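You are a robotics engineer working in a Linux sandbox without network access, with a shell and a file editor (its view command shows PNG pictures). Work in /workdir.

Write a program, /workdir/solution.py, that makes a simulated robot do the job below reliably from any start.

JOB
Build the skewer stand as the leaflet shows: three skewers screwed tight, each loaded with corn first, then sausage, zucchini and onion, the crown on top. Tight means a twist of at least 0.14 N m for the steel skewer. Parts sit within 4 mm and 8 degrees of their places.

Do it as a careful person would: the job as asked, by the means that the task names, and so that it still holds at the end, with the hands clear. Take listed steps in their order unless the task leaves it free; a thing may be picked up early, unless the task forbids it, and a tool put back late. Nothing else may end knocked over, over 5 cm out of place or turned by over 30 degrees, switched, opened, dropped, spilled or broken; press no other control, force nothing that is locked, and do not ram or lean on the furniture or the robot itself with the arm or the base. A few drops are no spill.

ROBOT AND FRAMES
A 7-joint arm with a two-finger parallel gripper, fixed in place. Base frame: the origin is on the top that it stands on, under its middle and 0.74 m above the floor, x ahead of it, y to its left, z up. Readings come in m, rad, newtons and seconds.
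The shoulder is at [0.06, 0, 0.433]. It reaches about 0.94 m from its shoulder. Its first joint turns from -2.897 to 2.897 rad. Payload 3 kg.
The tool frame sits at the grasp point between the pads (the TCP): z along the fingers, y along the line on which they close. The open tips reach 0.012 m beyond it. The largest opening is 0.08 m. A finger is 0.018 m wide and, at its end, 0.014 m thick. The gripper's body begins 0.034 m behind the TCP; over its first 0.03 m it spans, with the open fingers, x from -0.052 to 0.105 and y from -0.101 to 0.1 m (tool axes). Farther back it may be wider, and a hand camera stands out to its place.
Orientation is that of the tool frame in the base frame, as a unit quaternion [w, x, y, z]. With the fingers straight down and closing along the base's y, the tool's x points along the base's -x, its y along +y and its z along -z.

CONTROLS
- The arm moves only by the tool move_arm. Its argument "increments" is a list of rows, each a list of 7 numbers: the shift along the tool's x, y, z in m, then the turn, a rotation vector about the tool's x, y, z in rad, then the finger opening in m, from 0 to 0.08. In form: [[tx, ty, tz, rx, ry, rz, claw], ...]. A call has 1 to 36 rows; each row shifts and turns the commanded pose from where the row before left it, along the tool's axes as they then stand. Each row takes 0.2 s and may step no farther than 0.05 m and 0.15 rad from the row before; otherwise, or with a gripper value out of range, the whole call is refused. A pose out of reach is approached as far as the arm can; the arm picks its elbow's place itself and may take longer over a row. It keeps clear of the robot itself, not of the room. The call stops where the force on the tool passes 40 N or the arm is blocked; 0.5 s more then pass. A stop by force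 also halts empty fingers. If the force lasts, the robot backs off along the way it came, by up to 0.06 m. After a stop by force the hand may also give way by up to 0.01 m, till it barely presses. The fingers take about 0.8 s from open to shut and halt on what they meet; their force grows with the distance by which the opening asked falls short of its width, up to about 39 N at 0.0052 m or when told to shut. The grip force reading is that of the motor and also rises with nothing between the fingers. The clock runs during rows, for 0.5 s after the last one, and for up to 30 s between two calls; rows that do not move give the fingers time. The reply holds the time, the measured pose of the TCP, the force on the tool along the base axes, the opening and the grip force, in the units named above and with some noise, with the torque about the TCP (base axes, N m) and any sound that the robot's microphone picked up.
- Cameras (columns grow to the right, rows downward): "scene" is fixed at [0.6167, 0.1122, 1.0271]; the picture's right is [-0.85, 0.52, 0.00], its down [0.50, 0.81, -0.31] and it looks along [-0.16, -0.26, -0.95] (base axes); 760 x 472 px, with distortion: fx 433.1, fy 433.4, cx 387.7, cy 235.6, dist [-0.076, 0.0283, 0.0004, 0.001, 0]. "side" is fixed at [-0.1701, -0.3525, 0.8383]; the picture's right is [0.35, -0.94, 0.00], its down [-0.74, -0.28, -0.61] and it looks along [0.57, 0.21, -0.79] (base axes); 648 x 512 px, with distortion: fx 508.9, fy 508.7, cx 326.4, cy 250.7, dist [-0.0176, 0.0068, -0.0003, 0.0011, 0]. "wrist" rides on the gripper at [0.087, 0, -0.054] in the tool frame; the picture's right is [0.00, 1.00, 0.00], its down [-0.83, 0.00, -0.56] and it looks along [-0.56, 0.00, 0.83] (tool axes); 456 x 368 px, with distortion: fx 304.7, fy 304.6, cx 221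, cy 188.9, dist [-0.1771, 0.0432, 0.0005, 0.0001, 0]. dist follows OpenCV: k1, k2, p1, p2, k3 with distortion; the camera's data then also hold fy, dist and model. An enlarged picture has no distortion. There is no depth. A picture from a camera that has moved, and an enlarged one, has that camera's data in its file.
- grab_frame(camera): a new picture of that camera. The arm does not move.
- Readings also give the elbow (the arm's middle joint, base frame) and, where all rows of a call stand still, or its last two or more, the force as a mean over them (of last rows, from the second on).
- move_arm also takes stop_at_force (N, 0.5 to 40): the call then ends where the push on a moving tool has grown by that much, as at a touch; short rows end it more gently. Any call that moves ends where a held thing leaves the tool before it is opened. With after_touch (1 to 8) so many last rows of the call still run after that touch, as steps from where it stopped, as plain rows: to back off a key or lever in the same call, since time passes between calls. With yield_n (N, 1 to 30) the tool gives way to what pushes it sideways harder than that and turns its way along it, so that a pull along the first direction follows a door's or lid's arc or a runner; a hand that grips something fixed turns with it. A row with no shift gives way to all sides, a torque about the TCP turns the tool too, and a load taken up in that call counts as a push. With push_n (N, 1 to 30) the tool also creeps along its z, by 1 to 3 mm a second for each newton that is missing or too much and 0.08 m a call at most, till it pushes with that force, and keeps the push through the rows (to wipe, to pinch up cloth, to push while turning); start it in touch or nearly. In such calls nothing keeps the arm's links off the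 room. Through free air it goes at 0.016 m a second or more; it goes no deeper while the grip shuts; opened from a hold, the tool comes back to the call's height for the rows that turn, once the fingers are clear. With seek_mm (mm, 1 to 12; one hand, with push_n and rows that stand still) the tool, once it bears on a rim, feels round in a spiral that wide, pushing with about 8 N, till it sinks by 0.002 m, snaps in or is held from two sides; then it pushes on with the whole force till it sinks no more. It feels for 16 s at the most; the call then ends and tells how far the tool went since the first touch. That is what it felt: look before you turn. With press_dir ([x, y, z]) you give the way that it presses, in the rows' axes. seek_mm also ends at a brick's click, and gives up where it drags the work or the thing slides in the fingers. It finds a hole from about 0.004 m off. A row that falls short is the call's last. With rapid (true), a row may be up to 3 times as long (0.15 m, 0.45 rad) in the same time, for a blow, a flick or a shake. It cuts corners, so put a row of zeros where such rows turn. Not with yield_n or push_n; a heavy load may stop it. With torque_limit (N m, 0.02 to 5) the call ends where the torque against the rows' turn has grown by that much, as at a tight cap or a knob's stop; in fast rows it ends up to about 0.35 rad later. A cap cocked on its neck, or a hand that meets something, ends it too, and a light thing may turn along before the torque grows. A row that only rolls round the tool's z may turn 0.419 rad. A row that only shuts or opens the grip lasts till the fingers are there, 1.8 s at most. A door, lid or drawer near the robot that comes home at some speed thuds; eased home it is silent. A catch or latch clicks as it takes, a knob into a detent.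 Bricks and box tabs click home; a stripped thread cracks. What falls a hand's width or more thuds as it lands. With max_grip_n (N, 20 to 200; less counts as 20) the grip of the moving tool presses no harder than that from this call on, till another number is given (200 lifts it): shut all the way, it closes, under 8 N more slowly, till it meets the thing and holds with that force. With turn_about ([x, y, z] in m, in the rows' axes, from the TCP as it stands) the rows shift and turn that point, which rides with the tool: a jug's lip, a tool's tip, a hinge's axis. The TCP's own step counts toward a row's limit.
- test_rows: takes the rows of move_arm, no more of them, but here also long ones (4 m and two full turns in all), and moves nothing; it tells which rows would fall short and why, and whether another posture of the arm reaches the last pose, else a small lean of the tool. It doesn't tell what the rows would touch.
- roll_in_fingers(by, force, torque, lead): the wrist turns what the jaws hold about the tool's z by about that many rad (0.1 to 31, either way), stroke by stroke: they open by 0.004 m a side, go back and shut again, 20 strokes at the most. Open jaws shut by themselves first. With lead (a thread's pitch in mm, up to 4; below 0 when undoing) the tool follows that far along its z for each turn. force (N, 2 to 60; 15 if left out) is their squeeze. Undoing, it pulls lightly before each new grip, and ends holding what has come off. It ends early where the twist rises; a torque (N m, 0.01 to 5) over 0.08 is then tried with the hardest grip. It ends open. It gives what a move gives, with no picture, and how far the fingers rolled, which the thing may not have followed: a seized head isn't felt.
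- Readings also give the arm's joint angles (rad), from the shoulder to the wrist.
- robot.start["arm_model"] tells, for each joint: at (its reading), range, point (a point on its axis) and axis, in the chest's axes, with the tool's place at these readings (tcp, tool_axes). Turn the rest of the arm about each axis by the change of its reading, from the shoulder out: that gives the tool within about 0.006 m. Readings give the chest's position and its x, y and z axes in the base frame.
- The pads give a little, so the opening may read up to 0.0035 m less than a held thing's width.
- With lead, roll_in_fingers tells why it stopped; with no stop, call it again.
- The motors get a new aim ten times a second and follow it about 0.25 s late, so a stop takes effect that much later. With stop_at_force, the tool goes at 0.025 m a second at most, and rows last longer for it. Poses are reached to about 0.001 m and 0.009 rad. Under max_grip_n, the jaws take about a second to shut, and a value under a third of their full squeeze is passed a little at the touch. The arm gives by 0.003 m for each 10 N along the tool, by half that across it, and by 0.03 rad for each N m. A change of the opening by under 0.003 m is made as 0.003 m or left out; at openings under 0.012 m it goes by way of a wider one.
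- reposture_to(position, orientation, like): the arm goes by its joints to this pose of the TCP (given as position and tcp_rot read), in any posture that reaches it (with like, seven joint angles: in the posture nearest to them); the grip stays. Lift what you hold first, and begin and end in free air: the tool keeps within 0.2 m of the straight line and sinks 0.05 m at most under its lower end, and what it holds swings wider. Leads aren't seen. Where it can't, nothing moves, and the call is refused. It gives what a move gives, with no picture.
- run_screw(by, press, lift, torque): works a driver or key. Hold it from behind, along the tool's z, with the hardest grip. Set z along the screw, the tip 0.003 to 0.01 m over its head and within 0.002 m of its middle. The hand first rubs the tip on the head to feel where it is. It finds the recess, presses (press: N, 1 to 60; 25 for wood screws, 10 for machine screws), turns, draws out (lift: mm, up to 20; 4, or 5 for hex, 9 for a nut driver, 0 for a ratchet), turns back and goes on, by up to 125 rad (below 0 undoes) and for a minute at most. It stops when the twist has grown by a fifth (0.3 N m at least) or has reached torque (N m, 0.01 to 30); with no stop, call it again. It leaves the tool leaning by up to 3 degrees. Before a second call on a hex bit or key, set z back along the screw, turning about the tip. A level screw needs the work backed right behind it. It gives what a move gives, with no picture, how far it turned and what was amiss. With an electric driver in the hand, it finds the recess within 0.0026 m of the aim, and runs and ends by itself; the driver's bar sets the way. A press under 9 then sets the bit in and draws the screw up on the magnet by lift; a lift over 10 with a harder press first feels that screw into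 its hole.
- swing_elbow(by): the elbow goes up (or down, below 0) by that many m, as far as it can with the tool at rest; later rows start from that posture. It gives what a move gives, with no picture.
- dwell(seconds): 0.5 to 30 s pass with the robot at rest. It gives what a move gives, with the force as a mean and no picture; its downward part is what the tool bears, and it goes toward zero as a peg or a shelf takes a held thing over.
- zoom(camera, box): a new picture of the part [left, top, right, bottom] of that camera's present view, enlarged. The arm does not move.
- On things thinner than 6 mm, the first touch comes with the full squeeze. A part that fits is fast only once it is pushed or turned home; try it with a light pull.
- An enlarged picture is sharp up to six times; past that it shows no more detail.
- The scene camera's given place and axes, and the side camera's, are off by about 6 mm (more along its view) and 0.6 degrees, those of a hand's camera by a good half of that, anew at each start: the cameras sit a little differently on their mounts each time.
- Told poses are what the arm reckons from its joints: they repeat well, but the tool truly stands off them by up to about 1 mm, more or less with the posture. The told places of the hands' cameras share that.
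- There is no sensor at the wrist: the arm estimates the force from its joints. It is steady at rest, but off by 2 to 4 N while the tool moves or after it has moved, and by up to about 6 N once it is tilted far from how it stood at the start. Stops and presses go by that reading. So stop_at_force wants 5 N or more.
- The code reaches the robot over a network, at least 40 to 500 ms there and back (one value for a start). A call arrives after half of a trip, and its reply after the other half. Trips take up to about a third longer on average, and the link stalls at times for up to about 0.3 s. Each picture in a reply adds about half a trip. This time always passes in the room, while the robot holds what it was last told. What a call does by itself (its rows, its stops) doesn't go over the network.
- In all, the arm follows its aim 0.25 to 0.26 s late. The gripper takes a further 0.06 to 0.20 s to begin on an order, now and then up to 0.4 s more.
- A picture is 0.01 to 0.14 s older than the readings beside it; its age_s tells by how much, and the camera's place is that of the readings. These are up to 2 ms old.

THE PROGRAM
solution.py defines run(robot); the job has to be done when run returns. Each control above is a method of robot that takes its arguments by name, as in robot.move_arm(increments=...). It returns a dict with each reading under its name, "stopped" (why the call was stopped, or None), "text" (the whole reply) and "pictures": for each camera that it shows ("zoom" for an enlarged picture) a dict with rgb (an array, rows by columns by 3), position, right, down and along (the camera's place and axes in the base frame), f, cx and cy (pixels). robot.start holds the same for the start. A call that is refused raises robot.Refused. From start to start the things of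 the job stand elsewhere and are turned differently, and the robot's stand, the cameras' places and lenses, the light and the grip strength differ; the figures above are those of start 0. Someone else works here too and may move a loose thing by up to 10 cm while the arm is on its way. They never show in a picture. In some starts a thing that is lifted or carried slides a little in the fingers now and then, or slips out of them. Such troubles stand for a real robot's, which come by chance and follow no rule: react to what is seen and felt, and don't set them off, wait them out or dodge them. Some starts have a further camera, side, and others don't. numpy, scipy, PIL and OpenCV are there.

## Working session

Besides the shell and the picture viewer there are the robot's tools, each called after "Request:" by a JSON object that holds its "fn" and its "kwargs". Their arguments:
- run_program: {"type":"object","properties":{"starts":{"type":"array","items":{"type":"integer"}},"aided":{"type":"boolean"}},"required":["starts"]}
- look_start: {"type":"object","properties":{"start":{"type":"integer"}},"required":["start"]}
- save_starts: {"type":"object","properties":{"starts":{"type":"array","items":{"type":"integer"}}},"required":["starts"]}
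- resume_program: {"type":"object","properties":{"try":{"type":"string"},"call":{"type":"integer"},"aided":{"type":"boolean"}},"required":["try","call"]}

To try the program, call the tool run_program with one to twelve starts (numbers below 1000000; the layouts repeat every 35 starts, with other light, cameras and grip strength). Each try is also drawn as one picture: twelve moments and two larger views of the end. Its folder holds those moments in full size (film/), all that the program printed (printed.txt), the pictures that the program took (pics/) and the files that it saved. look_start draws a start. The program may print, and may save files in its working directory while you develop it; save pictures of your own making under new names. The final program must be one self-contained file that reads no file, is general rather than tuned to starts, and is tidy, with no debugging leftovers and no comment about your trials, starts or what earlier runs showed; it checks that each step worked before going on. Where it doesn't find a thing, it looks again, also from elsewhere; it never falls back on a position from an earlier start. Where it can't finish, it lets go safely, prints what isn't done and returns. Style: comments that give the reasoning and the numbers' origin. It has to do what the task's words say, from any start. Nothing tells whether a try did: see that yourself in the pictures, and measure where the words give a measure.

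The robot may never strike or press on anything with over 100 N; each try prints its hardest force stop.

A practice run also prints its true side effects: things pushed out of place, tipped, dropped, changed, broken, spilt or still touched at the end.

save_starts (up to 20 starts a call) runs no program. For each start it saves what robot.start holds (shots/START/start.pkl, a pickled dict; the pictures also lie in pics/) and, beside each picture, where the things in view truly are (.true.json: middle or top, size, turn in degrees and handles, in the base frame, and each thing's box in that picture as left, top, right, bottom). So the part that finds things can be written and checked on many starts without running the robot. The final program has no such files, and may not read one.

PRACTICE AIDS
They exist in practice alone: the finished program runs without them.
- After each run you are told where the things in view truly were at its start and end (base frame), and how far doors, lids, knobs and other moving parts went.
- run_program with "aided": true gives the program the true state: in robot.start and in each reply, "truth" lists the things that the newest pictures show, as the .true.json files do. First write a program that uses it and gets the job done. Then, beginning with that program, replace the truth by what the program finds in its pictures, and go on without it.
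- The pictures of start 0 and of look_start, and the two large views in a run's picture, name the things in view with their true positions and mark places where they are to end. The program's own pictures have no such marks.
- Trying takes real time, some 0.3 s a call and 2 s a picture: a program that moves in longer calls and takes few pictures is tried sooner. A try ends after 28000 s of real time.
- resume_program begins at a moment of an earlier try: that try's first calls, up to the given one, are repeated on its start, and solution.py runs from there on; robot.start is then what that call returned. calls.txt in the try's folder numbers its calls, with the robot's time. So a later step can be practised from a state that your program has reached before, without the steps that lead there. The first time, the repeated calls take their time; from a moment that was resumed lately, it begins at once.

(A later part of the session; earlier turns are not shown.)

```bash
cd /workdir; cat src/g_arm.py src/j_hand.py
```

```text
# -------------------------------------------------------------------------------------------- the arm

TOUCH = 6.0  # N; by the robot's description, the force reading is off by up to 4 N in motion
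MOST_ROWS = 36
Polar = namedtuple("Polar", "bearing radius height twist lean_x lean_y", defaults=(0, 0))


def bearing(point):
    return heading(point - SHOULDER)


def polar(tool):
    """A tool pose in numbers that follow the arm's joints: round the shoulder, and from fingers down."""
    position, turn = tool[:3, 3], (tool @ FINGERS_DOWN)[:3, :3]
    _, _, z, w = Rotation.from_matrix(turn).as_quat()
    yaw = 2 * np.arctan2(z, w)
    lean = rotation_vector(pose(turn=-yaw * UP)[:3, :3] @ turn)
    twist = wrap(yaw - bearing(position) - TWIST_MIDDLE) + TWIST_MIDDLE
    return Polar(bearing(position), apart(position, SHOULDER), position[2], twist, *lean[:2])


def from_polar(angle, radius, height, twist, lean_x=0.0, lean_y=0.0):
    """With lean_y above 0 the hand leans away from its camera, which then looks more steeply down."""
    position = SHOULDER * [1, 1, 0] + radius * level(angle) + height * UP
    return pose(position, (angle + twist) * UP) @ pose(turn=(lean_x, lean_y, 0)) @ FINGERS_DOWN


def arc(start, end):
    """Poses from one to another, round the shoulder and within the last joint's range."""
    first, last = polar(start), polar(end)
    change = Polar(*np.subtract(last, first))
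    length = np.linalg.norm([change.bearing * max(first.radius, last.radius), change.radius, change.height])
    angle = abs(change.bearing + change.twist) + np.hypot(change.lean_x, change.lean_y)
    count = int(np.ceil(max(length / 0.045, angle / 0.135, 1e-9)))  # nine tenths of what a row allows
    return [from_polar(*numbers) for numbers in np.linspace(first, last, count + 1)[1:]]


def straight(start, end):
    """Poses from one to another, in steps just within what a row allows."""
    shift, turn = end[:3, 3] - start[:3, 3], rotation_vector(end @ inverse(start))
    count = int(np.ceil(max(np.linalg.norm(shift) / 0.049, np.linalg.norm(turn) / 0.148, 1e-9)))
    return [pose(start[:3, 3] + shift * share, pose(turn=turn * share)[:3, :3] @ start[:3, :3])
            for share in np.linspace(0, 1, count + 1)[1:]]


class Arm:
    """Moves are worked out from the measured pose, so that errors do not add up."""

    def __init__(self, robot):
        self.robot, self.reading = robot, robot.start
        self.opening = min(robot.start["opening"], WIDE_OPEN)  # what the next rows ask of the fingers

    @property
    def tool(self):
        w, x, y, z = self.reading["tcp_rot"]
        return pose(self.reading["position"], Rotation.from_quat([x, y, z, w]).as_matrix())

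    def rows(self, poses, start=None, openings=None):
        """The robot rounds each row to four decimals, so each row makes up for those before it."""
        reached, rows = self.tool if start is None else start, []
        for goal, opening in zip(poses, openings or repeat(self.opening)):
            step = inverse(reached) @ goal
            row = np.r_[step[:3, 3], rotation_vector(step), opening].round(4)
            reached = reached @ pose(row[:3], row[3:6])
            rows.append(row.tolist())
        return rows

    def still(self, count):
        return [[0.0] * 6 + [float(self.opening)]] * count

    def send(self, rows, **options):
        """Run rows; returns whether they ran to their end."""
        for first in range(0, len(rows), MOST_ROWS):
            self.reading = self.robot.move_arm(increments=rows[first:first + MOST_ROWS], **options)
            if self.reading["stopped"]:
                return False
        return True

    def follow(self, poses, rest=0, **options):
        """Go through these poses, then stand for some rows: a picture lags behind the readings."""
        steps = [step for start, end in zip([self.tool, *poses], poses) for step in straight(start, end)]
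        return self.send(self.rows(steps) + self.still(rest), **options)

    def steer(self, point, target):
        """Sink by 0.001 at a time, 0.004 at most, bringing a point of the tool over a target.

        The joints stick and slip by about 0.001 of the tool's way, so corrections at rest only hunt
        to and fro. In steady small steps the arm follows to 0.0002.
        """
        for count in range(4):
            off = (target - place(self.tool, point)) * [1, 1, 0]
            if count and np.linalg.norm(off) < 0.0003:
                break
            self.follow([shifted(self.tool, (0.7 if count else 1) * off - 0.001 * UP)])

    def sink(self, depth, gently=0.0):
        """Go straight down, the first stretch in steps of 0.001; returns whether nothing was touched."""
        stops = [*np.arange(0.001, min(gently, depth), 0.001), depth]
        return self.follow([shifted(self.tool, -stop * UP) for stop in stops], stop_at_force=TOUCH)

    def grip(self, opening, **options):
        self.opening = opening
        self.send(self.still(1), **options)

    def reaches(self, poses):
        """Ask the robot whether it can follow these poses."""
        picks = np.unique(np.linspace(0, len(poses) - 1, MOST_ROWS).astype(int))
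        reply = self.robot.test_rows(increments=self.rows([poses[k] for k in picks]))
        return "every row is in reach" in reply["text"]

    @property
    def winding(self):
        """How far the upper arm has rolled, or the forearm beyond the 1 rad that leaning sideways takes."""
        upper, fore = np.abs(self.reading["joint angles"])[[2, 4]]
        return max(upper, fore - 1.0)

    def lift_elbow(self):
        """The arm picks its elbow's place itself, but the plans reckon with an elbow that is up.

        Once the arm is wound by nearly a quarter turn, lifting would wind it further.
        """
        out = unit(Posture(self.tool[None]).wrist[0] - SHOULDER)
        left, elbow = unit(np.cross(UP, out)), self.reading["elbow"] - SHOULDER
        if abs(np.arctan2(elbow @ left, elbow @ np.cross(out, left))) > 0.2 and self.winding < 1.4:
            self.reading = self.robot.swing_elbow(by=0.1)

    def swing_to(self, goal):
        """Go by the joints into the posture with the elbow straight above the forearm.

        On long sweeps by rows the elbow drifts aside, towards the post of the robot's stand. The
        joint angles of that posture come from the arm's model.
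        """
        x, y, z, w = Rotation.from_matrix(goal[:3, :3]).as_quat().tolist()
        angle, radius, _, twist, _, _ = map(float, polar(goal))
        self.reading = self.robot.reposture_to(position=goal[:3, 3].tolist(), orientation=[w, x, y, z],
                                               like=[angle, 3 * (radius - 0.52), 0.0, 2.3, 0.0, 1.2, -twist])
        self.send(self.still(1))


# ------------------------------------------------------------------------------------- handling parts

FOOD_GRIP, FULL_GRIP = 20, 200  # N; the gentlest that the robot offers, and no limit
# A hole leaves 0.001 of play. Where a part catches on a rim, it is tried again on two rings round the
# aim (tool axes). The camera is least sure along x, so that comes first.
PECKS = [np.zeros(3), *circle(0.0011, 0, 6)[[0, 3, 1, 4, 2, 5]],
         *circle(0.0022, 0, 10)[[0, 5, 1, 6, 9, 4, 2, 7, 8, 3]]]


def squared(kind, frame):
    """A part's pose in tool axes once the flat pads have closed on it."""
    height, axis = GRIPS[kind].height, unit(frame[:3, 2] * [1, 0, 1])
    turn = pose(turn=np.cross(frame[:3, 2], axis)) @ frame
    return pose(place(frame, height * UP) * [1, 0, 1] - height * axis, turn[:3, :3])


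class Handler(Scout):
    """Takes parts, watches them in the fingers, and lets them go."""

    def __init__(self, robot):
        super().__init__(robot)
        self.in_sight = None  # the held part's pose as the camera measured it last

    def first_in_reach(self, plans, what):
        for plan in plans[:4]:
            route = self.route_to(plan.path[-1])
            if route.gap > LEAST and self.arm.reaches([*route.path, *plan.path[::-1]]):
                return plan
        raise Setback(f"there is no way to {what}")

    def in_vain(self, part, plan, why):
        """Note a failed try, so that the next goes for another part or comes from another side."""
        part.misses += 1
        self.layout.bumps.append(plan.path[0])
        return Setback(f"the {part.kind} {why}")

    def come_over(self, goal, opening):
        """Travel to where the empty hand is to go down. There, a wound arm would swing its forearm aside."""
        self.arm.opening = opening
        self.travel(goal)
        if self.arm.winding > 1.2:
            self.unwind()
            self.travel(goal)

    def reach_down(self, plans, what):
        """Put the open fingers round something, by the best of these plans. Returns that one."""
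        plan = self.first_in_reach(plans, f"grip {what}")
        self.come_over(plan.path[-1], plan.opening)
        self.way_out = plan.path
        self.move(plan.path[::-1], stop_at_force=TOUCH + 2)  # a long way, on which the reading wanders more
        return plan

    def close_in(self, part, planner):
        """Bring the open fingers to just before a part, looking on the way. Returns the plan.

        One view cannot tell a slice that is propped up from one that lies flat a little farther off,
        so the earlier views count too when the hand has to come anew.
        """
        views = []
        for _ in range(4):
            plan, planned = self.first_in_reach(planner(), f"reach the {part.kind}"), part.pose
            self.come_over(plan.path[-1], WIDE_OPEN)
            views.append(self.look())
            self.notice(views[-1])
            self.watch_pan(views[-1])
            if part not in self.layout.loose or part.belief < SURE:
                raise self.in_vain(part, plan, "is not where it was")
            self.locate(part, views[-3:])
            plan, planned = self.layout.adapted(plan, planned, part), part.pose
            if plan is None:
                continue
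            self.way_out, self.arm.opening = plan.path, plan.opening
            self.move(plan.path[:1:-1], rest=2)
            views.append(self.look())
            if not self.locate(part, views[-3:]):
                raise self.in_vain(part, plan, "does not look as it should")
            plan = self.layout.adapted(plan, planned, part)
            if plan is not None:
                self.way_out = plan.path
                return plan
            self.withdraw()
        raise Setback(f"the {part.kind} cannot be approached")

    def make_room(self, part):
        """Pull a slice to a better place, if it lies where the hand would hardly get round it."""
        plans = [] if part.misses else self.layout.plan_take(part, self.arm.tool)
        if any(plan.gap > ENOUGH / 2 for plan in plans):
            return
        pull = self.layout.best_pull(part, self.arm.tool)
        if pull is None:
            return
        plan = self.close_in(part, lambda: self.layout.plan_drag(part, pull, self.arm.tool))
        self.move([shifted(plan.path[0], 0.005 * UP)], stop_at_force=TOUCH)
        self.arm.sink(0.009, gently=0.009)
        self.move(self.arm.tool @ plan.work[1:], push_n=TOUCH)
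        part.pose, part.seen_from = shifted(part.pose, pull), np.inf
        self.way_out = descents(self.arm.tool[None], 0.1)[0]
        self.withdraw()

    def take(self, part, puts=None):
        """Pick up an upright part; puts is as for Planner.plan_take."""
        if part.kind in FOODS:
            self.make_room(part)
        plan = self.close_in(part, lambda: self.layout.plan_take(part, self.arm.tool, puts))
        if not self.arm.follow(list(plan.path[1::-1]), stop_at_force=TOUCH):
            raise self.in_vain(part, plan, "lies where the hand meets something")
        self.grasp(Part(part.kind, squared(part.kind, inverse(self.arm.tool) @ part.pose)))
        self.in_sight = self.measure_held(self.look(), self.held.pose, 0.002).pose
        if not self.gripping():
            self.let_go()
            raise self.in_vain(part, plan, "is not between the fingers")
        self.layout.loose.remove(part)
        self.withdraw()

    def grasp(self, held):
        self.arm.grip(0.0, max_grip_n=FOOD_GRIP if held.kind in FOODS else FULL_GRIP)
        self.held = held

    def gripping(self):
        """Whether the opening fits the held part; by the robot's description the pads give by 0.0035."""
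        return -0.004 < self.arm.reading["opening"] - GRIPS[self.held.kind].width < 0.003

    def measure_held(self, view, guess, reach):
        """The held part's pose in tool axes. A skewer shows only a circle, so only where its foot is."""
        doubt = np.array([0.5, 0.5, 0.5, 12, 12, 12]) * reach
        doubt[{"skewer": 2, "crown": 6}.get(self.held.kind, 5):] = 0
        found = fit(SHAPES[self.held.kind], view.tool @ guess, [view], doubt, reach)
        return found._replace(pose=inverse(view.tool) @ found.pose)

    def check_grip(self, view):
        """Compare the held part with how it looked when it was gripped, and follow it if it has slid."""
        kind = self.held.kind
        if not self.gripping():
            raise Setback(f"the {kind} has slipped")
        now = likelier(*(self.measure_held(view, self.in_sight, reach) for reach in (0.002, 0.008)))
        ring = circle(0.015, top_of(kind), 8)
        before, after = (view.pixels(place(view.tool @ frame, ring)) for frame in (self.in_sight, now.pose))
        pixel = np.linalg.norm(place(view.tool, now.pose[:3, 3]) - view.eye) / view.focal[0]
        slide = np.linalg.norm(after - before, axis=1).mean() * pixel
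        if now.support < (0.48 if kind in FOODS else 0.3) or slide > 0.002:  # steel shows few edges
            raise Setback(f"the {kind} has slid in the fingers")
        if slide > 0.0007:  # less is within the error of the measurement
            self.held.pose = squared(kind, now.pose @ inverse(self.in_sight) @ self.held.pose)
            self.in_sight = now.pose

    def let_go(self):
        self.arm.grip(min(GRIPS[self.held.kind].width + RELEASE, WIDE_OPEN))
        self.held = None

    def set_down(self):
        """Stand the held part on a free, level place. It is in doubt till it is seen there."""
        held, layout, plans = self.held, self.layout, []
        entry = HOVER - inverse(held.pose)[2, 3]
        turns = headings(12)[:4] if held.kind == "crown" else [pose()]
        for where in layout.free_places(held.kind, self.arm.tool[:3, 3])[:60:2]:
            for turn in turns:
                plans += layout.plan_put(held, pose(where) @ turn, entry, self.arm.tool)
            if any(plan.gap > ENOUGH for plan in plans):
                break
        plan = self.first_in_reach(best_first(plans), f"set the {held.kind} down")
        self.travel(plan.path[-1])
        self.way_out = plan.path
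        # It may have slid in the fingers, so the last 0.02, and 0.008 beyond, are felt out.
        if self.arm.sink(entry - 0.012):
            self.arm.sink(0.028, gently=0.028)
        layout.loose.append(Part(held.kind, layout.room.flat(self.arm.tool @ held.pose), 0.9 * SURE))
        self.let_go()
        self.withdraw()

    def stand_up(self, fallen):
        """Pick up a part that has fallen over, or into the pan, and stand it on the table."""
        self.layout.loose = [part for part in self.layout.loose if apart(part.spot, fallen.spot) > 0.03]
        plan = self.reach_down(self.layout.plan_pick_up(fallen, self.arm.tool), f"the fallen {fallen.kind}")
        if fallen.kind == "skewer" and tilt(fallen.pose) > 0.35:
            # The camera tells a rod's height only to 0.005, so the fingertips feel their way down past it.
            depth = apart(place(inverse(fallen.pose), self.arm.tool[:3, 3]), (0, 0)) + 0.004
            if not self.arm.sink(depth, gently=depth):
                self.move([shifted(self.arm.tool, 0.001 * UP)])
        self.grasp(Part(fallen.kind, plan.work))
        if not self.gripping():
            self.mirages.append(fallen.spot)
            raise Setback(f"the fallen {fallen.kind} is not between the fingers")
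        self.move([shifted(self.arm.tool, (STUD_TOP - SEATED) * UP)])  # it may have landed on a stud
        self.withdraw()
        self.set_down()

    def find(self, kind, count, first=()):
        """Search till so many loose parts of a kind stand ready; one that is down may take two moves."""
        for _ in range(3):
            self.arm.opening = WIDE_OPEN
            fallen = self.search_fallen(kind, count, first)
            if fallen is None:
                return
            self.stand_up(fallen)
            first = ()

    def lower_onto(self, plan, deep_enough):
        """Line the held part up by eye and lower it along a plan, till its underside is deep enough."""
        on_pan = inverse(self.layout.pan) @ plan.path[0] @ self.held.pose
        bottom, top = plan.path[[0, -1], 2, 3]
        self.travel(plan.path[-1])
        self.way_out = descents(plan.path[:1], max(top, HOVER) - bottom)[0]
        for aside in PECKS:
            view = self.look()
            self.check_grip(view)
            self.locate_pan(view)
            goal = self.layout.pan @ on_pan @ inverse(self.held.pose)
            goal = shifted(goal, goal[:3, :3] @ aside * [1, 1, 0])
            self.arm.steer(self.held.spot, place(goal, self.held.spot))
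            self.arm.sink(self.arm.tool[2, 3] - goal[2, 3], gently=2.5 * ABOVE)
            if self.gripping() and place(self.arm.tool, self.held.spot)[2] < deep_enough:
                return
            # It caught. Come down to the next look as to the first, so that the joints' play is the same.
            self.move([shifted(goal, (top - bottom + over) * UP) for over in (0.003, 0)], rest=1)
        raise Setback(f"the {self.held.kind} does not go on")

    def get_free(self):
        """Open the fingers unless they hold a loose part, and get the hand up."""
        if self.held and not self.gripping():
            self.let_go()
        elif not self.held and self.arm.reading["grip_force"] > 5:
            self.arm.grip(min(self.arm.reading["opening"] + RELEASE, WIDE_OPEN))
        self.withdraw()

    def recover(self):
        """After a setback: get the hand up and empty, and find out where things are now."""
        held, below = self.held, self.arm.tool[:3, 3] * [1, 1, 0]
        self.get_free()
        if not self.surveyed:
            return
        if not held:
            self.notice(self.look())
        elif not self.held:  # it has slipped out
            self.find(held.kind, self.layout.missing(held.kind), [below])
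        self.unwind()
        self.follow_pan()
        if self.held:
            self.set_down()
```

```bash
cd /workdir; cat src/i_scout.py; cat runs/074_start163/printed.txt; ls runs/074_start163; cat dev/lib.py
```

```text
# ------------------------------------------------------------------------------------- finding things

# How far the hand camera may sit from its told place, by the robot's description; most along its view.
SEAT_DOUBT = np.array([0.003, 0.003, 0.007, 0.006, 0.006, 0.006])


class Setback(Exception):
    """A step went wrong in a way that another try may mend."""


class Scout:
    """Finds the room, the pan and the parts, and keeps track of them."""

    def __init__(self, robot):
        self.robot, self.arm, self.camera = robot, Arm(robot), Camera(robot.start)
        self.layout, self.held, self.surveyed = None, None, False
        self.way_out = []  # poses from the present work up to where the hand may travel
        self.mirages = []  # places where the fingers found nothing of a part that seemed to lie there

    def look(self):
        picture = self.robot.grab_frame(camera="wrist")["pictures"]["wrist"]
        return View(picture, self.camera, self.arm.reading["opening"])

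    def move(self, poses, **options):
        if not self.arm.follow(list(poses), **options):
            if self.layout:
                self.layout.bumps.append(self.arm.tool)
            raise Setback(self.arm.reading["stopped"])

    def route_to(self, goal):
        return self.layout.route(self.arm.tool, goal, self.arm.reading["opening"], self.held)

    def travel(self, goal):
        route = self.route_to(goal)
        if route.gap < LEAST:
            raise Setback("there is no clear way")
        self.move(route.path, rest=2)
        self.arm.lift_elbow()

    def withdraw(self):
        """Go up by the way that was planned, from its nearest pose on."""
        way, self.way_out = list(self.way_out), []
        if way:
            nearest = np.argmin([np.linalg.norm(tool[:3, 3] - self.arm.tool[:3, 3]) for tool in way])
            self.move(way[min(nearest + 1, len(way) - 1):])

    def aloft(self, radius, height):
        """An easy, upright pose at the hand's present bearing."""
        now = polar(self.arm.tool)
        return from_polar(now.bearing, radius, height, np.clip(now.twist, -0.5, 1.0))

    def unwind(self):
        """Turn a wound arm back, so high that it may sink by 0.05 on the way, as its description says.

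        Where the robot finds no way to, it does farther out, where the upper arm stands upright.
        """
        height = 0.42 if self.held else 0.36
        for goal in (self.aloft(0.4, height), self.aloft(0.53, height)):
            if self.arm.winding > 1.0 and self.layout.gaps(goal[None, None], WIDE_OPEN)[0] > ENOUGH:
                self.travel(goal)
                with suppress(self.robot.Refused):
                    self.arm.swing_to(goal)

    def survey(self):
        """Look all round from high up, where nothing stands, then closer where needed."""
        self.camera = Camera(self.robot.start)
        start = polar(self.arm.tool)
        self.move(arc(self.arm.tool, from_polar(start.bearing, 0.36, 0.42, start.twist)))
        views = []
        for angle in np.linspace(1, -1, 7) * np.copysign(TURN / 4, start.bearing):
            self.arm.swing_to(from_polar(angle, 0.35, 0.48, 0, lean_y=0.33))
            views.append(self.look())
        self.camera.wood = wood_colour(views)
        self.layout = Planner(find_room(views))
        self.find_pan(views)
        around = self.circle_pan(HOVER)
        self.fit_pan(around, SEAT_DOUBT)
        views += around
        self.layout.room = find_room(views)  # better, now that the camera's seat is known
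        for view in views:
            self.notice(view)
        list(self.search(NEEDED))
        # With all tall parts known, the hand can go low. Views from two heights fix the seat's depth.
        self.fit_pan(around + self.circle_pan(0.1), SEAT_DOUBT)
        self.camera.doubt, self.surveyed = 0.002, True

    def looks_at(self, points):
        """A view of each of these places that can be seen, and each from somewhere else."""
        eyes = []
        for point in points:
            tool = self.layout.vantage(point, eyes)
            self.unwind()
            if tool is not None and self.layout.route(self.arm.tool, tool, WIDE_OPEN, self.held).gap > LEAST:
                self.travel(tool)
                view = self.look()
                eyes.append(view.eye)
                yield view

    def looks_round(self, first=()):
        """Views of some places and then of the whole table, twice over. Each covers about 0.4 by 0.5."""
        room = self.layout.room
        grid = place(room.corner, list(product((0.15, 0.4, 0.65), (0.15, 0.45, 0.72), [0.0])))
        start = first[0] if first else room.corner[:3, 3]
        return self.looks_at([*first, *sorted(grid[room.distance(grid) > 0], key=partial(apart, start))] * 2)

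    def find_pan(self, views):
        """Find the pan roughly: in these views, or else by looking round."""
        for batch in chain([views], ([view] for view in self.looks_round())):
            found = [one for view in batch for one in spot(view, "pan", *view.footprint(), least=0.4)
                     if self.layout.room.shows(view.eye, one.pose[:3, 3], 0.05)]
            if found:
                self.layout.pan = max(found, key=lambda one: one.score).pose
                return
        raise Setback("the pan is nowhere to be seen")

    def circle_pan(self, height, count=4, bare=True):
        """Views of the pan from up to four sides; bare ones leave out what stands on it."""
        middle, now = self.layout.pan[:3, 3], polar(self.arm.tool).twist
        radius = max(apart(middle, SHOULDER), 0.33)  # the arm cannot hold the hand upright any nearer
        twists = sorted((-1.0, 0.3, 1.6, 2.9), key=lambda twist: abs(twist - now))[:count]
        views = []
        for twist in sorted(twists, reverse=bool(now > np.mean(twists))):
            path = descents(from_polar(bearing(middle), radius, height, twist)[None], max(HOVER - height, 0))
            if self.layout.gaps(path, WIDE_OPEN, self.held)[0] > ENOUGH:
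                self.travel(path[0, -1])
                self.way_out = path[0]
                self.move(path[0, :1], rest=2)
                views.append(self.hide_known(self.look()) if bare else self.look())
                self.withdraw()
        return views

    def fit_pan(self, views, seat_doubt=FIXED):
        """Measure the pan in several views. The camera's true seat is the one with which they agree."""
        if not views:
            raise Setback("the hand cannot get over the pan")
        pan = self.layout.pan
        for shift, reach, share in ((0.004, 0.015, 1), (0.0013, 0.003, 0.6)):
            doubt = (shift, shift, 0, 0, 0, 10 * shift)  # the handle's end lies 0.1 from the middle
            pan, support, _ = fit(pan_shape, pan, views, doubt, reach, share * seat_doubt)
        if support < 0.65:
            raise Setback("the pan is not where it was")
        self.layout.pan = pan

    def follow_pan(self, moved=False):
        """The pan is loose: measure it anew after work on it, and search for it if it has gone."""
        height = HOVER + (GRIPS[self.held.kind].height if self.held else 0)
        if not moved:
            views = self.circle_pan(height, 2)
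            with suppress(Setback):
                self.fit_pan(views)
                return
        self.find_pan([self.look()])
        self.fit_pan(self.circle_pan(height))

    def locate_pan(self, view):
        """Measure the pan anew in a view taken from where the hand is about to work."""
        self.hide_known(view)
        found = likelier(*(fit(pan_shape, self.layout.pan, [view], (shift, shift, 0, 0, 0, turn), 3 * shift)
                           for shift, turn in ((0.001, 0.005), (0.003, 0.03))))
        if found.count < 40:  # less than a quarter of its outline is in sight
            return
        if found.support < 0.6:
            raise Setback("the pan is not where it was")
        self.layout.pan = found.pose

    def watch_pan(self, view):
        """The hand must not go down beside a stand that someone has moved."""
        middle = self.layout.pan[:3, 3]
        found = spot(view, "pan", middle, 0.22, least=0.5)
        if found and apart(found[0].pose[:3, 3], middle) > 0.015:
            raise Setback("the pan is not where it was")

    def hide_known(self, view, also=()):
        """Leave what stands on the pan, what the hand holds and some other parts out of a view."""
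        held = [Part(self.held.kind, view.tool @ self.held.pose)] if self.held else []
        for part in [*self.layout.built(), *held, *also]:
            hide_part(view, part.kind, part.pose)
        return view

    def plain_sight(self, view, part):
        """Whether a view must show a part, if that is where it is thought to be."""
        top = place(part.pose, top_of(part.kind) * UP)
        steep = unit(view.eye - top) @ part.pose[:3, 2] > 0.75
        whole = view.tones(circle(0.028, 0, 12, top)).seen.all()
        return steep and whole and self.layout.room.in_line(view.eye, top)

    def plausible(self, view, kind, top):
        """Whether a loose part can be where a view shows the like of its top."""
        room = self.layout.room
        ring = any(apart(top, crown.spot) < STUD_CIRCLE + 0.008 for crown in self.sure_of("crown"))
        if kind == "skewer" and (ring or not room.shows_steel(top)):  # the crown's rings look like a foot
            return False
        return room.shows(view.eye, top) and apart(top, self.layout.pan[:3, 3]) > PAN_RADIUS

    def notice(self, view):
        """Bring the list of loose parts up to date with a view; a near one counts more than a far one."""
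        self.hide_known(view)
        found = [(kind, one) for kind in NEEDED for one in spot(view, kind, *view.footprint())]
        confirmed = []
        # The corn's pale core looks like a zucchini, so corn wins where both are seen in one place.
        for kind, one in sorted(found, key=lambda entry: (entry[0] != "corn", -entry[1].score)):
            top = place(one.pose, top_of(kind) * UP)
            if self.plausible(view, kind, top) and all(apart(top, other.spot) >= 0.02 for other in confirmed):
                there = [part for part in self.layout.loose if apart(part.spot, top) < 0.02]
                corn = [part for part in there if (part.kind, kind) == ("corn", "zucchini")]
                confirmed += corn or [self.credit(kind, one, np.linalg.norm(view.eye - top), there)]
        for part in self.layout.loose:
            if part not in confirmed and self.plain_sight(view, part):
                part.belief -= SURE * ramp(np.linalg.norm(view.eye - part.spot), 0.7, 0.35)
        self.layout.loose = [part for part in self.layout.loose if part.belief > 0]

    def credit(self, kind, sighting, distance, there):
        """Count a sighting for a part of its kind, and against the others thought to be there."""
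        part = next((part for part in there if part.kind == kind), None)
        if part is None:
            part = Part(kind, sighting.pose, 0.0)
            self.layout.loose.append(part)
        moved = distance < 0.4 and apart(part.spot, sighting.pose[:3, 3]) > 0.008
        if distance < part.seen_from or moved:
            part.pose, part.seen_from = self.layout.room.rests(kind, sighting.pose)[0], distance
        gain = 1.5 * (sighting.score - 0.3) * ramp(distance, 1.1, 0.4)
        for other in {part, *there}:
            other.belief = min(1.0, other.belief + (gain if other is part else -gain))
        return part

    def sure_of(self, kind):
        return [part for part in self.layout.loose
                if part.kind == kind and part.belief >= SURE and part.misses < 2]

    def knows(self, wanted):
        return all(len(self.sure_of(kind)) >= count for kind, count in wanted.items())

    def search(self, wanted, first=()):
        """Look round till so many loose parts of each kind are known; yields the views."""
        doubtful = [part.spot for part in self.layout.likely() if part.kind in wanted and part.belief < SURE]
        views = self.looks_round([*first, *doubtful])
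        while not self.knows(wanted) and (view := next(views, None)):
            self.notice(view)
            yield view

    def search_fallen(self, kind, count, first):
        """Search till so many loose parts of a kind are known, or return the first that is found down.

        The search may take such a one for upright, so all that it newly finds is examined too. A place
        where the fingers have twice found nothing is passed over.
        """
        cleared = [part.spot for part in self.sure_of(kind)]
        cleared += [one for one, other in combinations(self.mirages, 2) if apart(one, other) < 0.03]
        for view in self.search({kind: count}, first):
            if kind == "crown":  # it is too wide and low to topple
                continue
            self.hide_known(view, [part for part in self.layout.loose if part.belief >= SURE])
            upright = [part.spot + top_of(kind) / 2 * UP for part in self.sure_of(kind)]
            for middle in upright + spot_askew(view, kind, self.layout.room):
                if all(apart(middle, other) > 0.03 for other in cleared):
                    cleared.append(middle)
                    if fallen := self.examine(kind, middle):
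                        return fallen
        return None

    def examine(self, kind, middle):
        """The part of this kind that three views show about here, if it is down or lies in the pan."""
        views = list(self.looks_at([middle] * 3))
        for view in views:
            self.notice(view)
        if len(views) < 2:
            return None
        here = [part for part in self.sure_of(kind) if apart(part.spot, middle) < 0.03]
        others = [part for part in self.layout.loose if part.belief >= SURE and part not in here]
        frame = fallen_pose(kind, middle, [self.hide_known(view, others) for view in views], self.layout.room)
        if frame is not None and here and tilt(frame) < 0.35:  # on the board's edge a slice leans by 0.25
            return None
        self.layout.loose = [part for part in self.layout.loose if part not in here]
        return None if frame is None else Part(kind, frame)

    def locate(self, part, views):
        """Measure a part's pose exactly; returns whether the last view bears it out."""
        room, shape = self.layout.room, SHAPES[part.kind]
        rise, lean = (0.002, 0.08) if part.kind in FOODS else (0, 0)  # a slice may be propped up
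        yaw = 0.05 if part.kind == "crown" else 0
        top = pose(place(part.pose, top_of(part.kind) * UP), part.pose[:3, :3])
        found = max((fit(shape, guess, views, (0.003, 0.003, rise, lean, lean, yaw), 0.01)
                     for guess in [*room.rests(part.kind, top), part.pose]), key=lambda one: one.support)
        if tilt(found.pose) < 0.07:  # then it lies flat, and its height is known
            found = fit(shape, room.flat(found.pose), views, (0.0015, 0.0015, 0, 0, 0, yaw / 4), 0.003)
        last = fit(shape, found.pose, views[-1:], FIXED, 0.0)
        if last.support < 0.33 or last.count < 24:
            return False
        part.pose, part.seen_from = found.pose, 0.0
        return True

    def in_place(self, part):
        """Whether a part on the stand is seen within the job's 0.004 of its place, from any side."""
        def seen(view):
            found = fit(SHAPES[part.kind], part.pose, [view], (0.0006, 0.0006, 0.004, 0.02, 0.02, 0), 0.004)
            return found.support > 0.6 and found.count >= 24 and abs(found.pose - part.pose)[2, 3] < 0.004

        return seen(self.look()) or any(map(seen, self.circle_pan(HOVER + 0.03, bare=False)))
draw [0.0001 0.03   0.    ] 0.03
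Try 1 to make room round the pan failed: stopped in row 8: the force on the tool passed its limit at 40 N (the readings are from after the stop); the commanded pose is now the measured one
draw [0.0001 0.03   0.    ] 0.03
Try 2 to make room round the pan failed: stopped in row 8: the force on the tool passed its limit at 40 N (the readings are from after the stop); the commanded pose is now the measured one
draw [0.0001 0.03   0.    ] 0.03
Try 3 to make room round the pan failed: stopped in row 8: the force on the tool changed by as much as was asked; the commanded pose now lies on the row's line, as far along as the tool got
draw [0.0001 0.03   0.    ] 0.03
Try 4 to make room round the pan failed: stopped in row 1: the force on the tool changed by as much as was asked; the commanded pose now lies on the row's line, as far along as the tool got
draw [0.0001 0.03   0.    ] 0.03
Try 5 to make room round the pan failed: stopped in row 1: the force on the tool changed by as much as was asked; the commanded pose now lies on the row's line, as far along as the tool got
Try 1 to put corn on skewer 2 failed: stopped in row 4: the held thing left the tool; the commanded pose is now the measured one
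The stand is built.
calls.txt
film
film.png
full.pkl
pics
printed.txt
solution.py
states.pkl
trace.txt
import sys, glob, pickle, json
sys.path.insert(0,'/workdir/dev')
exec(''.join(open(f).read() for f in sorted(glob.glob('/workdir/src/[a-y]_*.py'))))
_ri=Room.__init__
def _rinit(s,corner,leaflet,board): _ri(s,corner,leaflet,board); s.frames=(leaflet,board)
Room.__init__=_rinit
from mont import mont
from data import truth
np.set_printoptions(precision=4,suppress=True,linewidth=200)
def surveys(only=None):
    out={}
    for f in sorted(glob.glob('/workdir/runs/01[34]_start*/log.pkl')):
        s=int(f.split('start')[1].split('/')[0])
        if only and s not in only: continue
        log,st=pickle.load(open(f,'rb')); cam=Camera(st)
        out[s]=[View(c,cam,0.08) for l,c,t in log]
    return out
def bgr(v,s=1,gam=0.8):
    return cv2.resize((255*(v.rgb[:,:,::-1]/255.)**gam).astype(np.uint8),None,fx=s,fy=s,interpolation=cv2.INTER_CUBIC)
def dots(im,q,s=1,col=(0,0,255),r=0):
    for p in q: cv2.circle(im,tuple(np.round((p+0.5)*s-0.5).astype(int)),r,col,-1)
def show(L,cols,w): mont(L,'/workdir/pics/v.png',cols,w)
KIND={'corn wheel':'corn','sausage slice':'sausage','zucchini slice':'zucchini','onion slice':'onion','steel skewer':'skewer','skewer crown':'crown','skewer pan':'pan'}
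def true_pose(t,room=None):
    k=KIND[t['name']]; c=np.array(t['centre']); yaw=np.radians(t['yaw'])
    if k=='pan': return pose(c*[1,1,0],(yaw-np.pi/2)*UP)@pose((-0.0117,0,0))
    if k=='crown': return pose(c-0.017*UP,(yaw+np.pi/2)*UP)@pose((-0.0105,0,0))
    P=pose(c)
    if t['tilt']>3 and room is not None and k in FOODS:
        l=place(inverse(room.frames[1]),c); d=np.r_[l[:2]-BOARD[0,:2],BOARD[1,:2]-l[:2]]; i=d.argmin()
        out=room.corner[:3,:3]@[[-1,0,0],[0,-1,0],[1,0,0],[0,1,0]][i]
        P=pose(c,np.cross(UP,out)*np.radians(t['tilt']))
    return P@pose(-(FOODS[k].height if k in FOODS else SKEWER_LENGTH)/2*UP)
def true_layout(s):
    room=Room(*pickle.load(open('/workdir/dev/rooms.pkl','rb'))[s]); T=[t for t in truth(s) if t['name'] in KIND]
    lay=Planner(room,[true_pose(t) for t in T if t['name']=='skewer pan'][0])
    lay.loose=[Part(KIND[t['name']],true_pose(t,room)) for t in T if t['name']!='skewer pan']
    return lay
def load(run):
    d=glob.glob(f'/workdir/runs/{run}')[0]; log,st=pickle.load(open(d+'/log.pkl','rb')); cam=Camera(st)
    files=[f for f in sorted(glob.glob(d+'/pics/*_wrist.png'),key=lambda f:int(f.split('/')[-1].split('_')[0])) if '/000_' not in f]
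    assert len(files)>=len(log),(len(files),len(log))
    for e,f in zip(log,files):
        e['file']=f; e['view']=View(dict(e['pic'],rgb=cv2.imread(f)[:,:,::-1]),cam,e['opening'])
    return log,st,cam
def offsets(shape,frame,v,reach=0.002):
    """rows: body xyz, along xyz, outward offset (m), clear, for the points in view"""
    E=shape(place(inverse(frame),v.eye)); tagged=[]
    p=Probe(v,shape,frame,reach); o,c=p.peaks()
    return np.c_[E[p.use,:6],o,c]
def calibrated(run,s):
    log,st,cam=load(run); lay=true_layout(s); cam.wood=wood_colour([e['view'] for e in log[:7]])
    V=[e['view'] for e in log if e['tag'].startswith('pan')]
    f=fit(pan_shape,lay.pan,V,(0.003,0.003,0,0,0,0.03),0.012,seat_doubt=(0.003,0.003,0.007,0.006,0.006,0.006))
    f=fit(pan_shape,f.pose,V,(0.001,0.001,0,0,0,0.01),0.003,seat_doubt=(0.002,0.002,0.002,0.004,0.004,0.004))
    cam.doubt=0.002
    for e in log: e['view']=View(dict(e['pic'],rgb=cv2.imread(e['file'])[:,:,::-1]),cam,e['opening'])
    return log,cam,f.pose
def crop(v,P,size,pts=None,n=380,gam=0.7):
    q=v.pixels(P); h=size*v.focal[0]/np.linalg.norm(P-v.eye)/2; k=2*h/n
    M=np.array([[k,0,q[0]-h],[0,k,q[1]-h]]); im=cv2.warpAffine(bgr(v,1,gam),M,(n,n),flags=cv2.INTER_CUBIC|cv2.WARP_INVERSE_MAP)
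    if pts is not None:
        for p in (v.pixels(pts)-q+h)/k: cv2.circle(im,tuple(np.round(p).astype(int).clip(-999,999)),1,(0,0,255),-1)
    return im
def drawn(v,shape,frame,size,z=0.012,**k): return crop(v,place(frame,(0,0,z)),size,place(frame,shape(place(inverse(frame),v.eye))[:,:3]),**k)
def quick(s):
    """the calibrated views of run 016, from the stored calibration"""
    log,st,cam=load(f'016_start{s}'); cam.error,cam.wood,pan=pickle.load(open('/workdir/dev/cal.pkl','rb'))[s]; cam.doubt=0.002
    for e in log: e['view']=View(dict(e['pic'],rgb=cv2.imread(e['file'])[:,:,::-1]),cam,e['opening'])
    return log,cam,pan
class Replay:
    """views and states of a traced run"""
    def __init__(s,run):
        s.dir=glob.glob(f'/workdir/runs/{run}')[0]; d=pickle.load(open(s.dir+'/states.pkl','rb')); s.states,s.views=d[:2]; s.calls=d[2] if len(d)>2 else None
        s.files=[f for f in sorted(glob.glob(s.dir+'/pics/*_wrist.png'),key=lambda f:int(f.split('/')[-1].split('_')[0])) if '/000_' not in f]
    def state(s,n):
        ks=sorted(s.states); return s.states[max([k for k in ks if k<=n] or ks[:1])]
    def builder(s,n):
        st=s.state(n); b=Builder.__new__(Builder); b.camera=Camera.__new__(Camera); b.camera.__dict__.update(error=st['error'],wood=st['wood'],seat=st['seat'],doubt=0.002)
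        L=b.layout=Planner(Room(*st['room']),st['pan']); L.order=st.get('order',(0,1,2)); L.stacks=[list(x) for x in st['stacks']]; L.loose=[Part(*p) for p in st['loose']]
        b.held=st['held'] and Part(*st['held'][:2]); b.in_sight=st['held'] and st['held'][2]; return b
    def view(s,n,b=None):
        b=b or s.builder(n); k=min(range(len(s.views)),key=lambda k:abs(s.views[k][0]-n)); f=s.files[k]
        j=json.load(open(f[:-4]+'.json')); j['rgb']=cv2.imread(f)[:,:,::-1]
        if len(s.views[k])>2: j.update(s.views[k][2])
        j.setdefault('f',j.get('fx')); return View(j,b.camera,s.views[k][1])
def masked(v): im=bgr(v); im[v.open==0]=im[v.open==0]//2+np.uint8([60,0,0]); return im
def true_at(R,n,room):
    """true parts at call n of an aided run (the newest truth that lists them)"""
    T=next((c[10] for c in R.calls if c[0]>=n and c[10]),None)
    return [Part(KIND[t['name']],true_pose(t,room)) for t in T or [] if t['name'] in KIND and t['name']!='skewer pan']
def fk(s,q):
    """joint points and axes in the base frame"""
    m=pickle.load(open(f'/workdir/shots/{s}/start.pkl','rb'))['arm_model']; T=pose((0,0,0.433)); pts=[];axs=[]
    for k in range(7):
        p,a=np.array(m['point'][k]),unit(np.array(m['axis'][k])); pts.append(place(T,p)); axs.append(T[:3,:3]@a)
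        T=T@pose(p,a*(q[k]-m['at'][k]))@pose(-p)
    return np.array(pts),np.array(axs),T@pose(m['tcp'],np.transpose(m['tool_axes']))
def tool_of(c): w,x,y,z=c[4]; return pose(c[3],Rotation.from_quat([x,y,z,w]).as_matrix())
```

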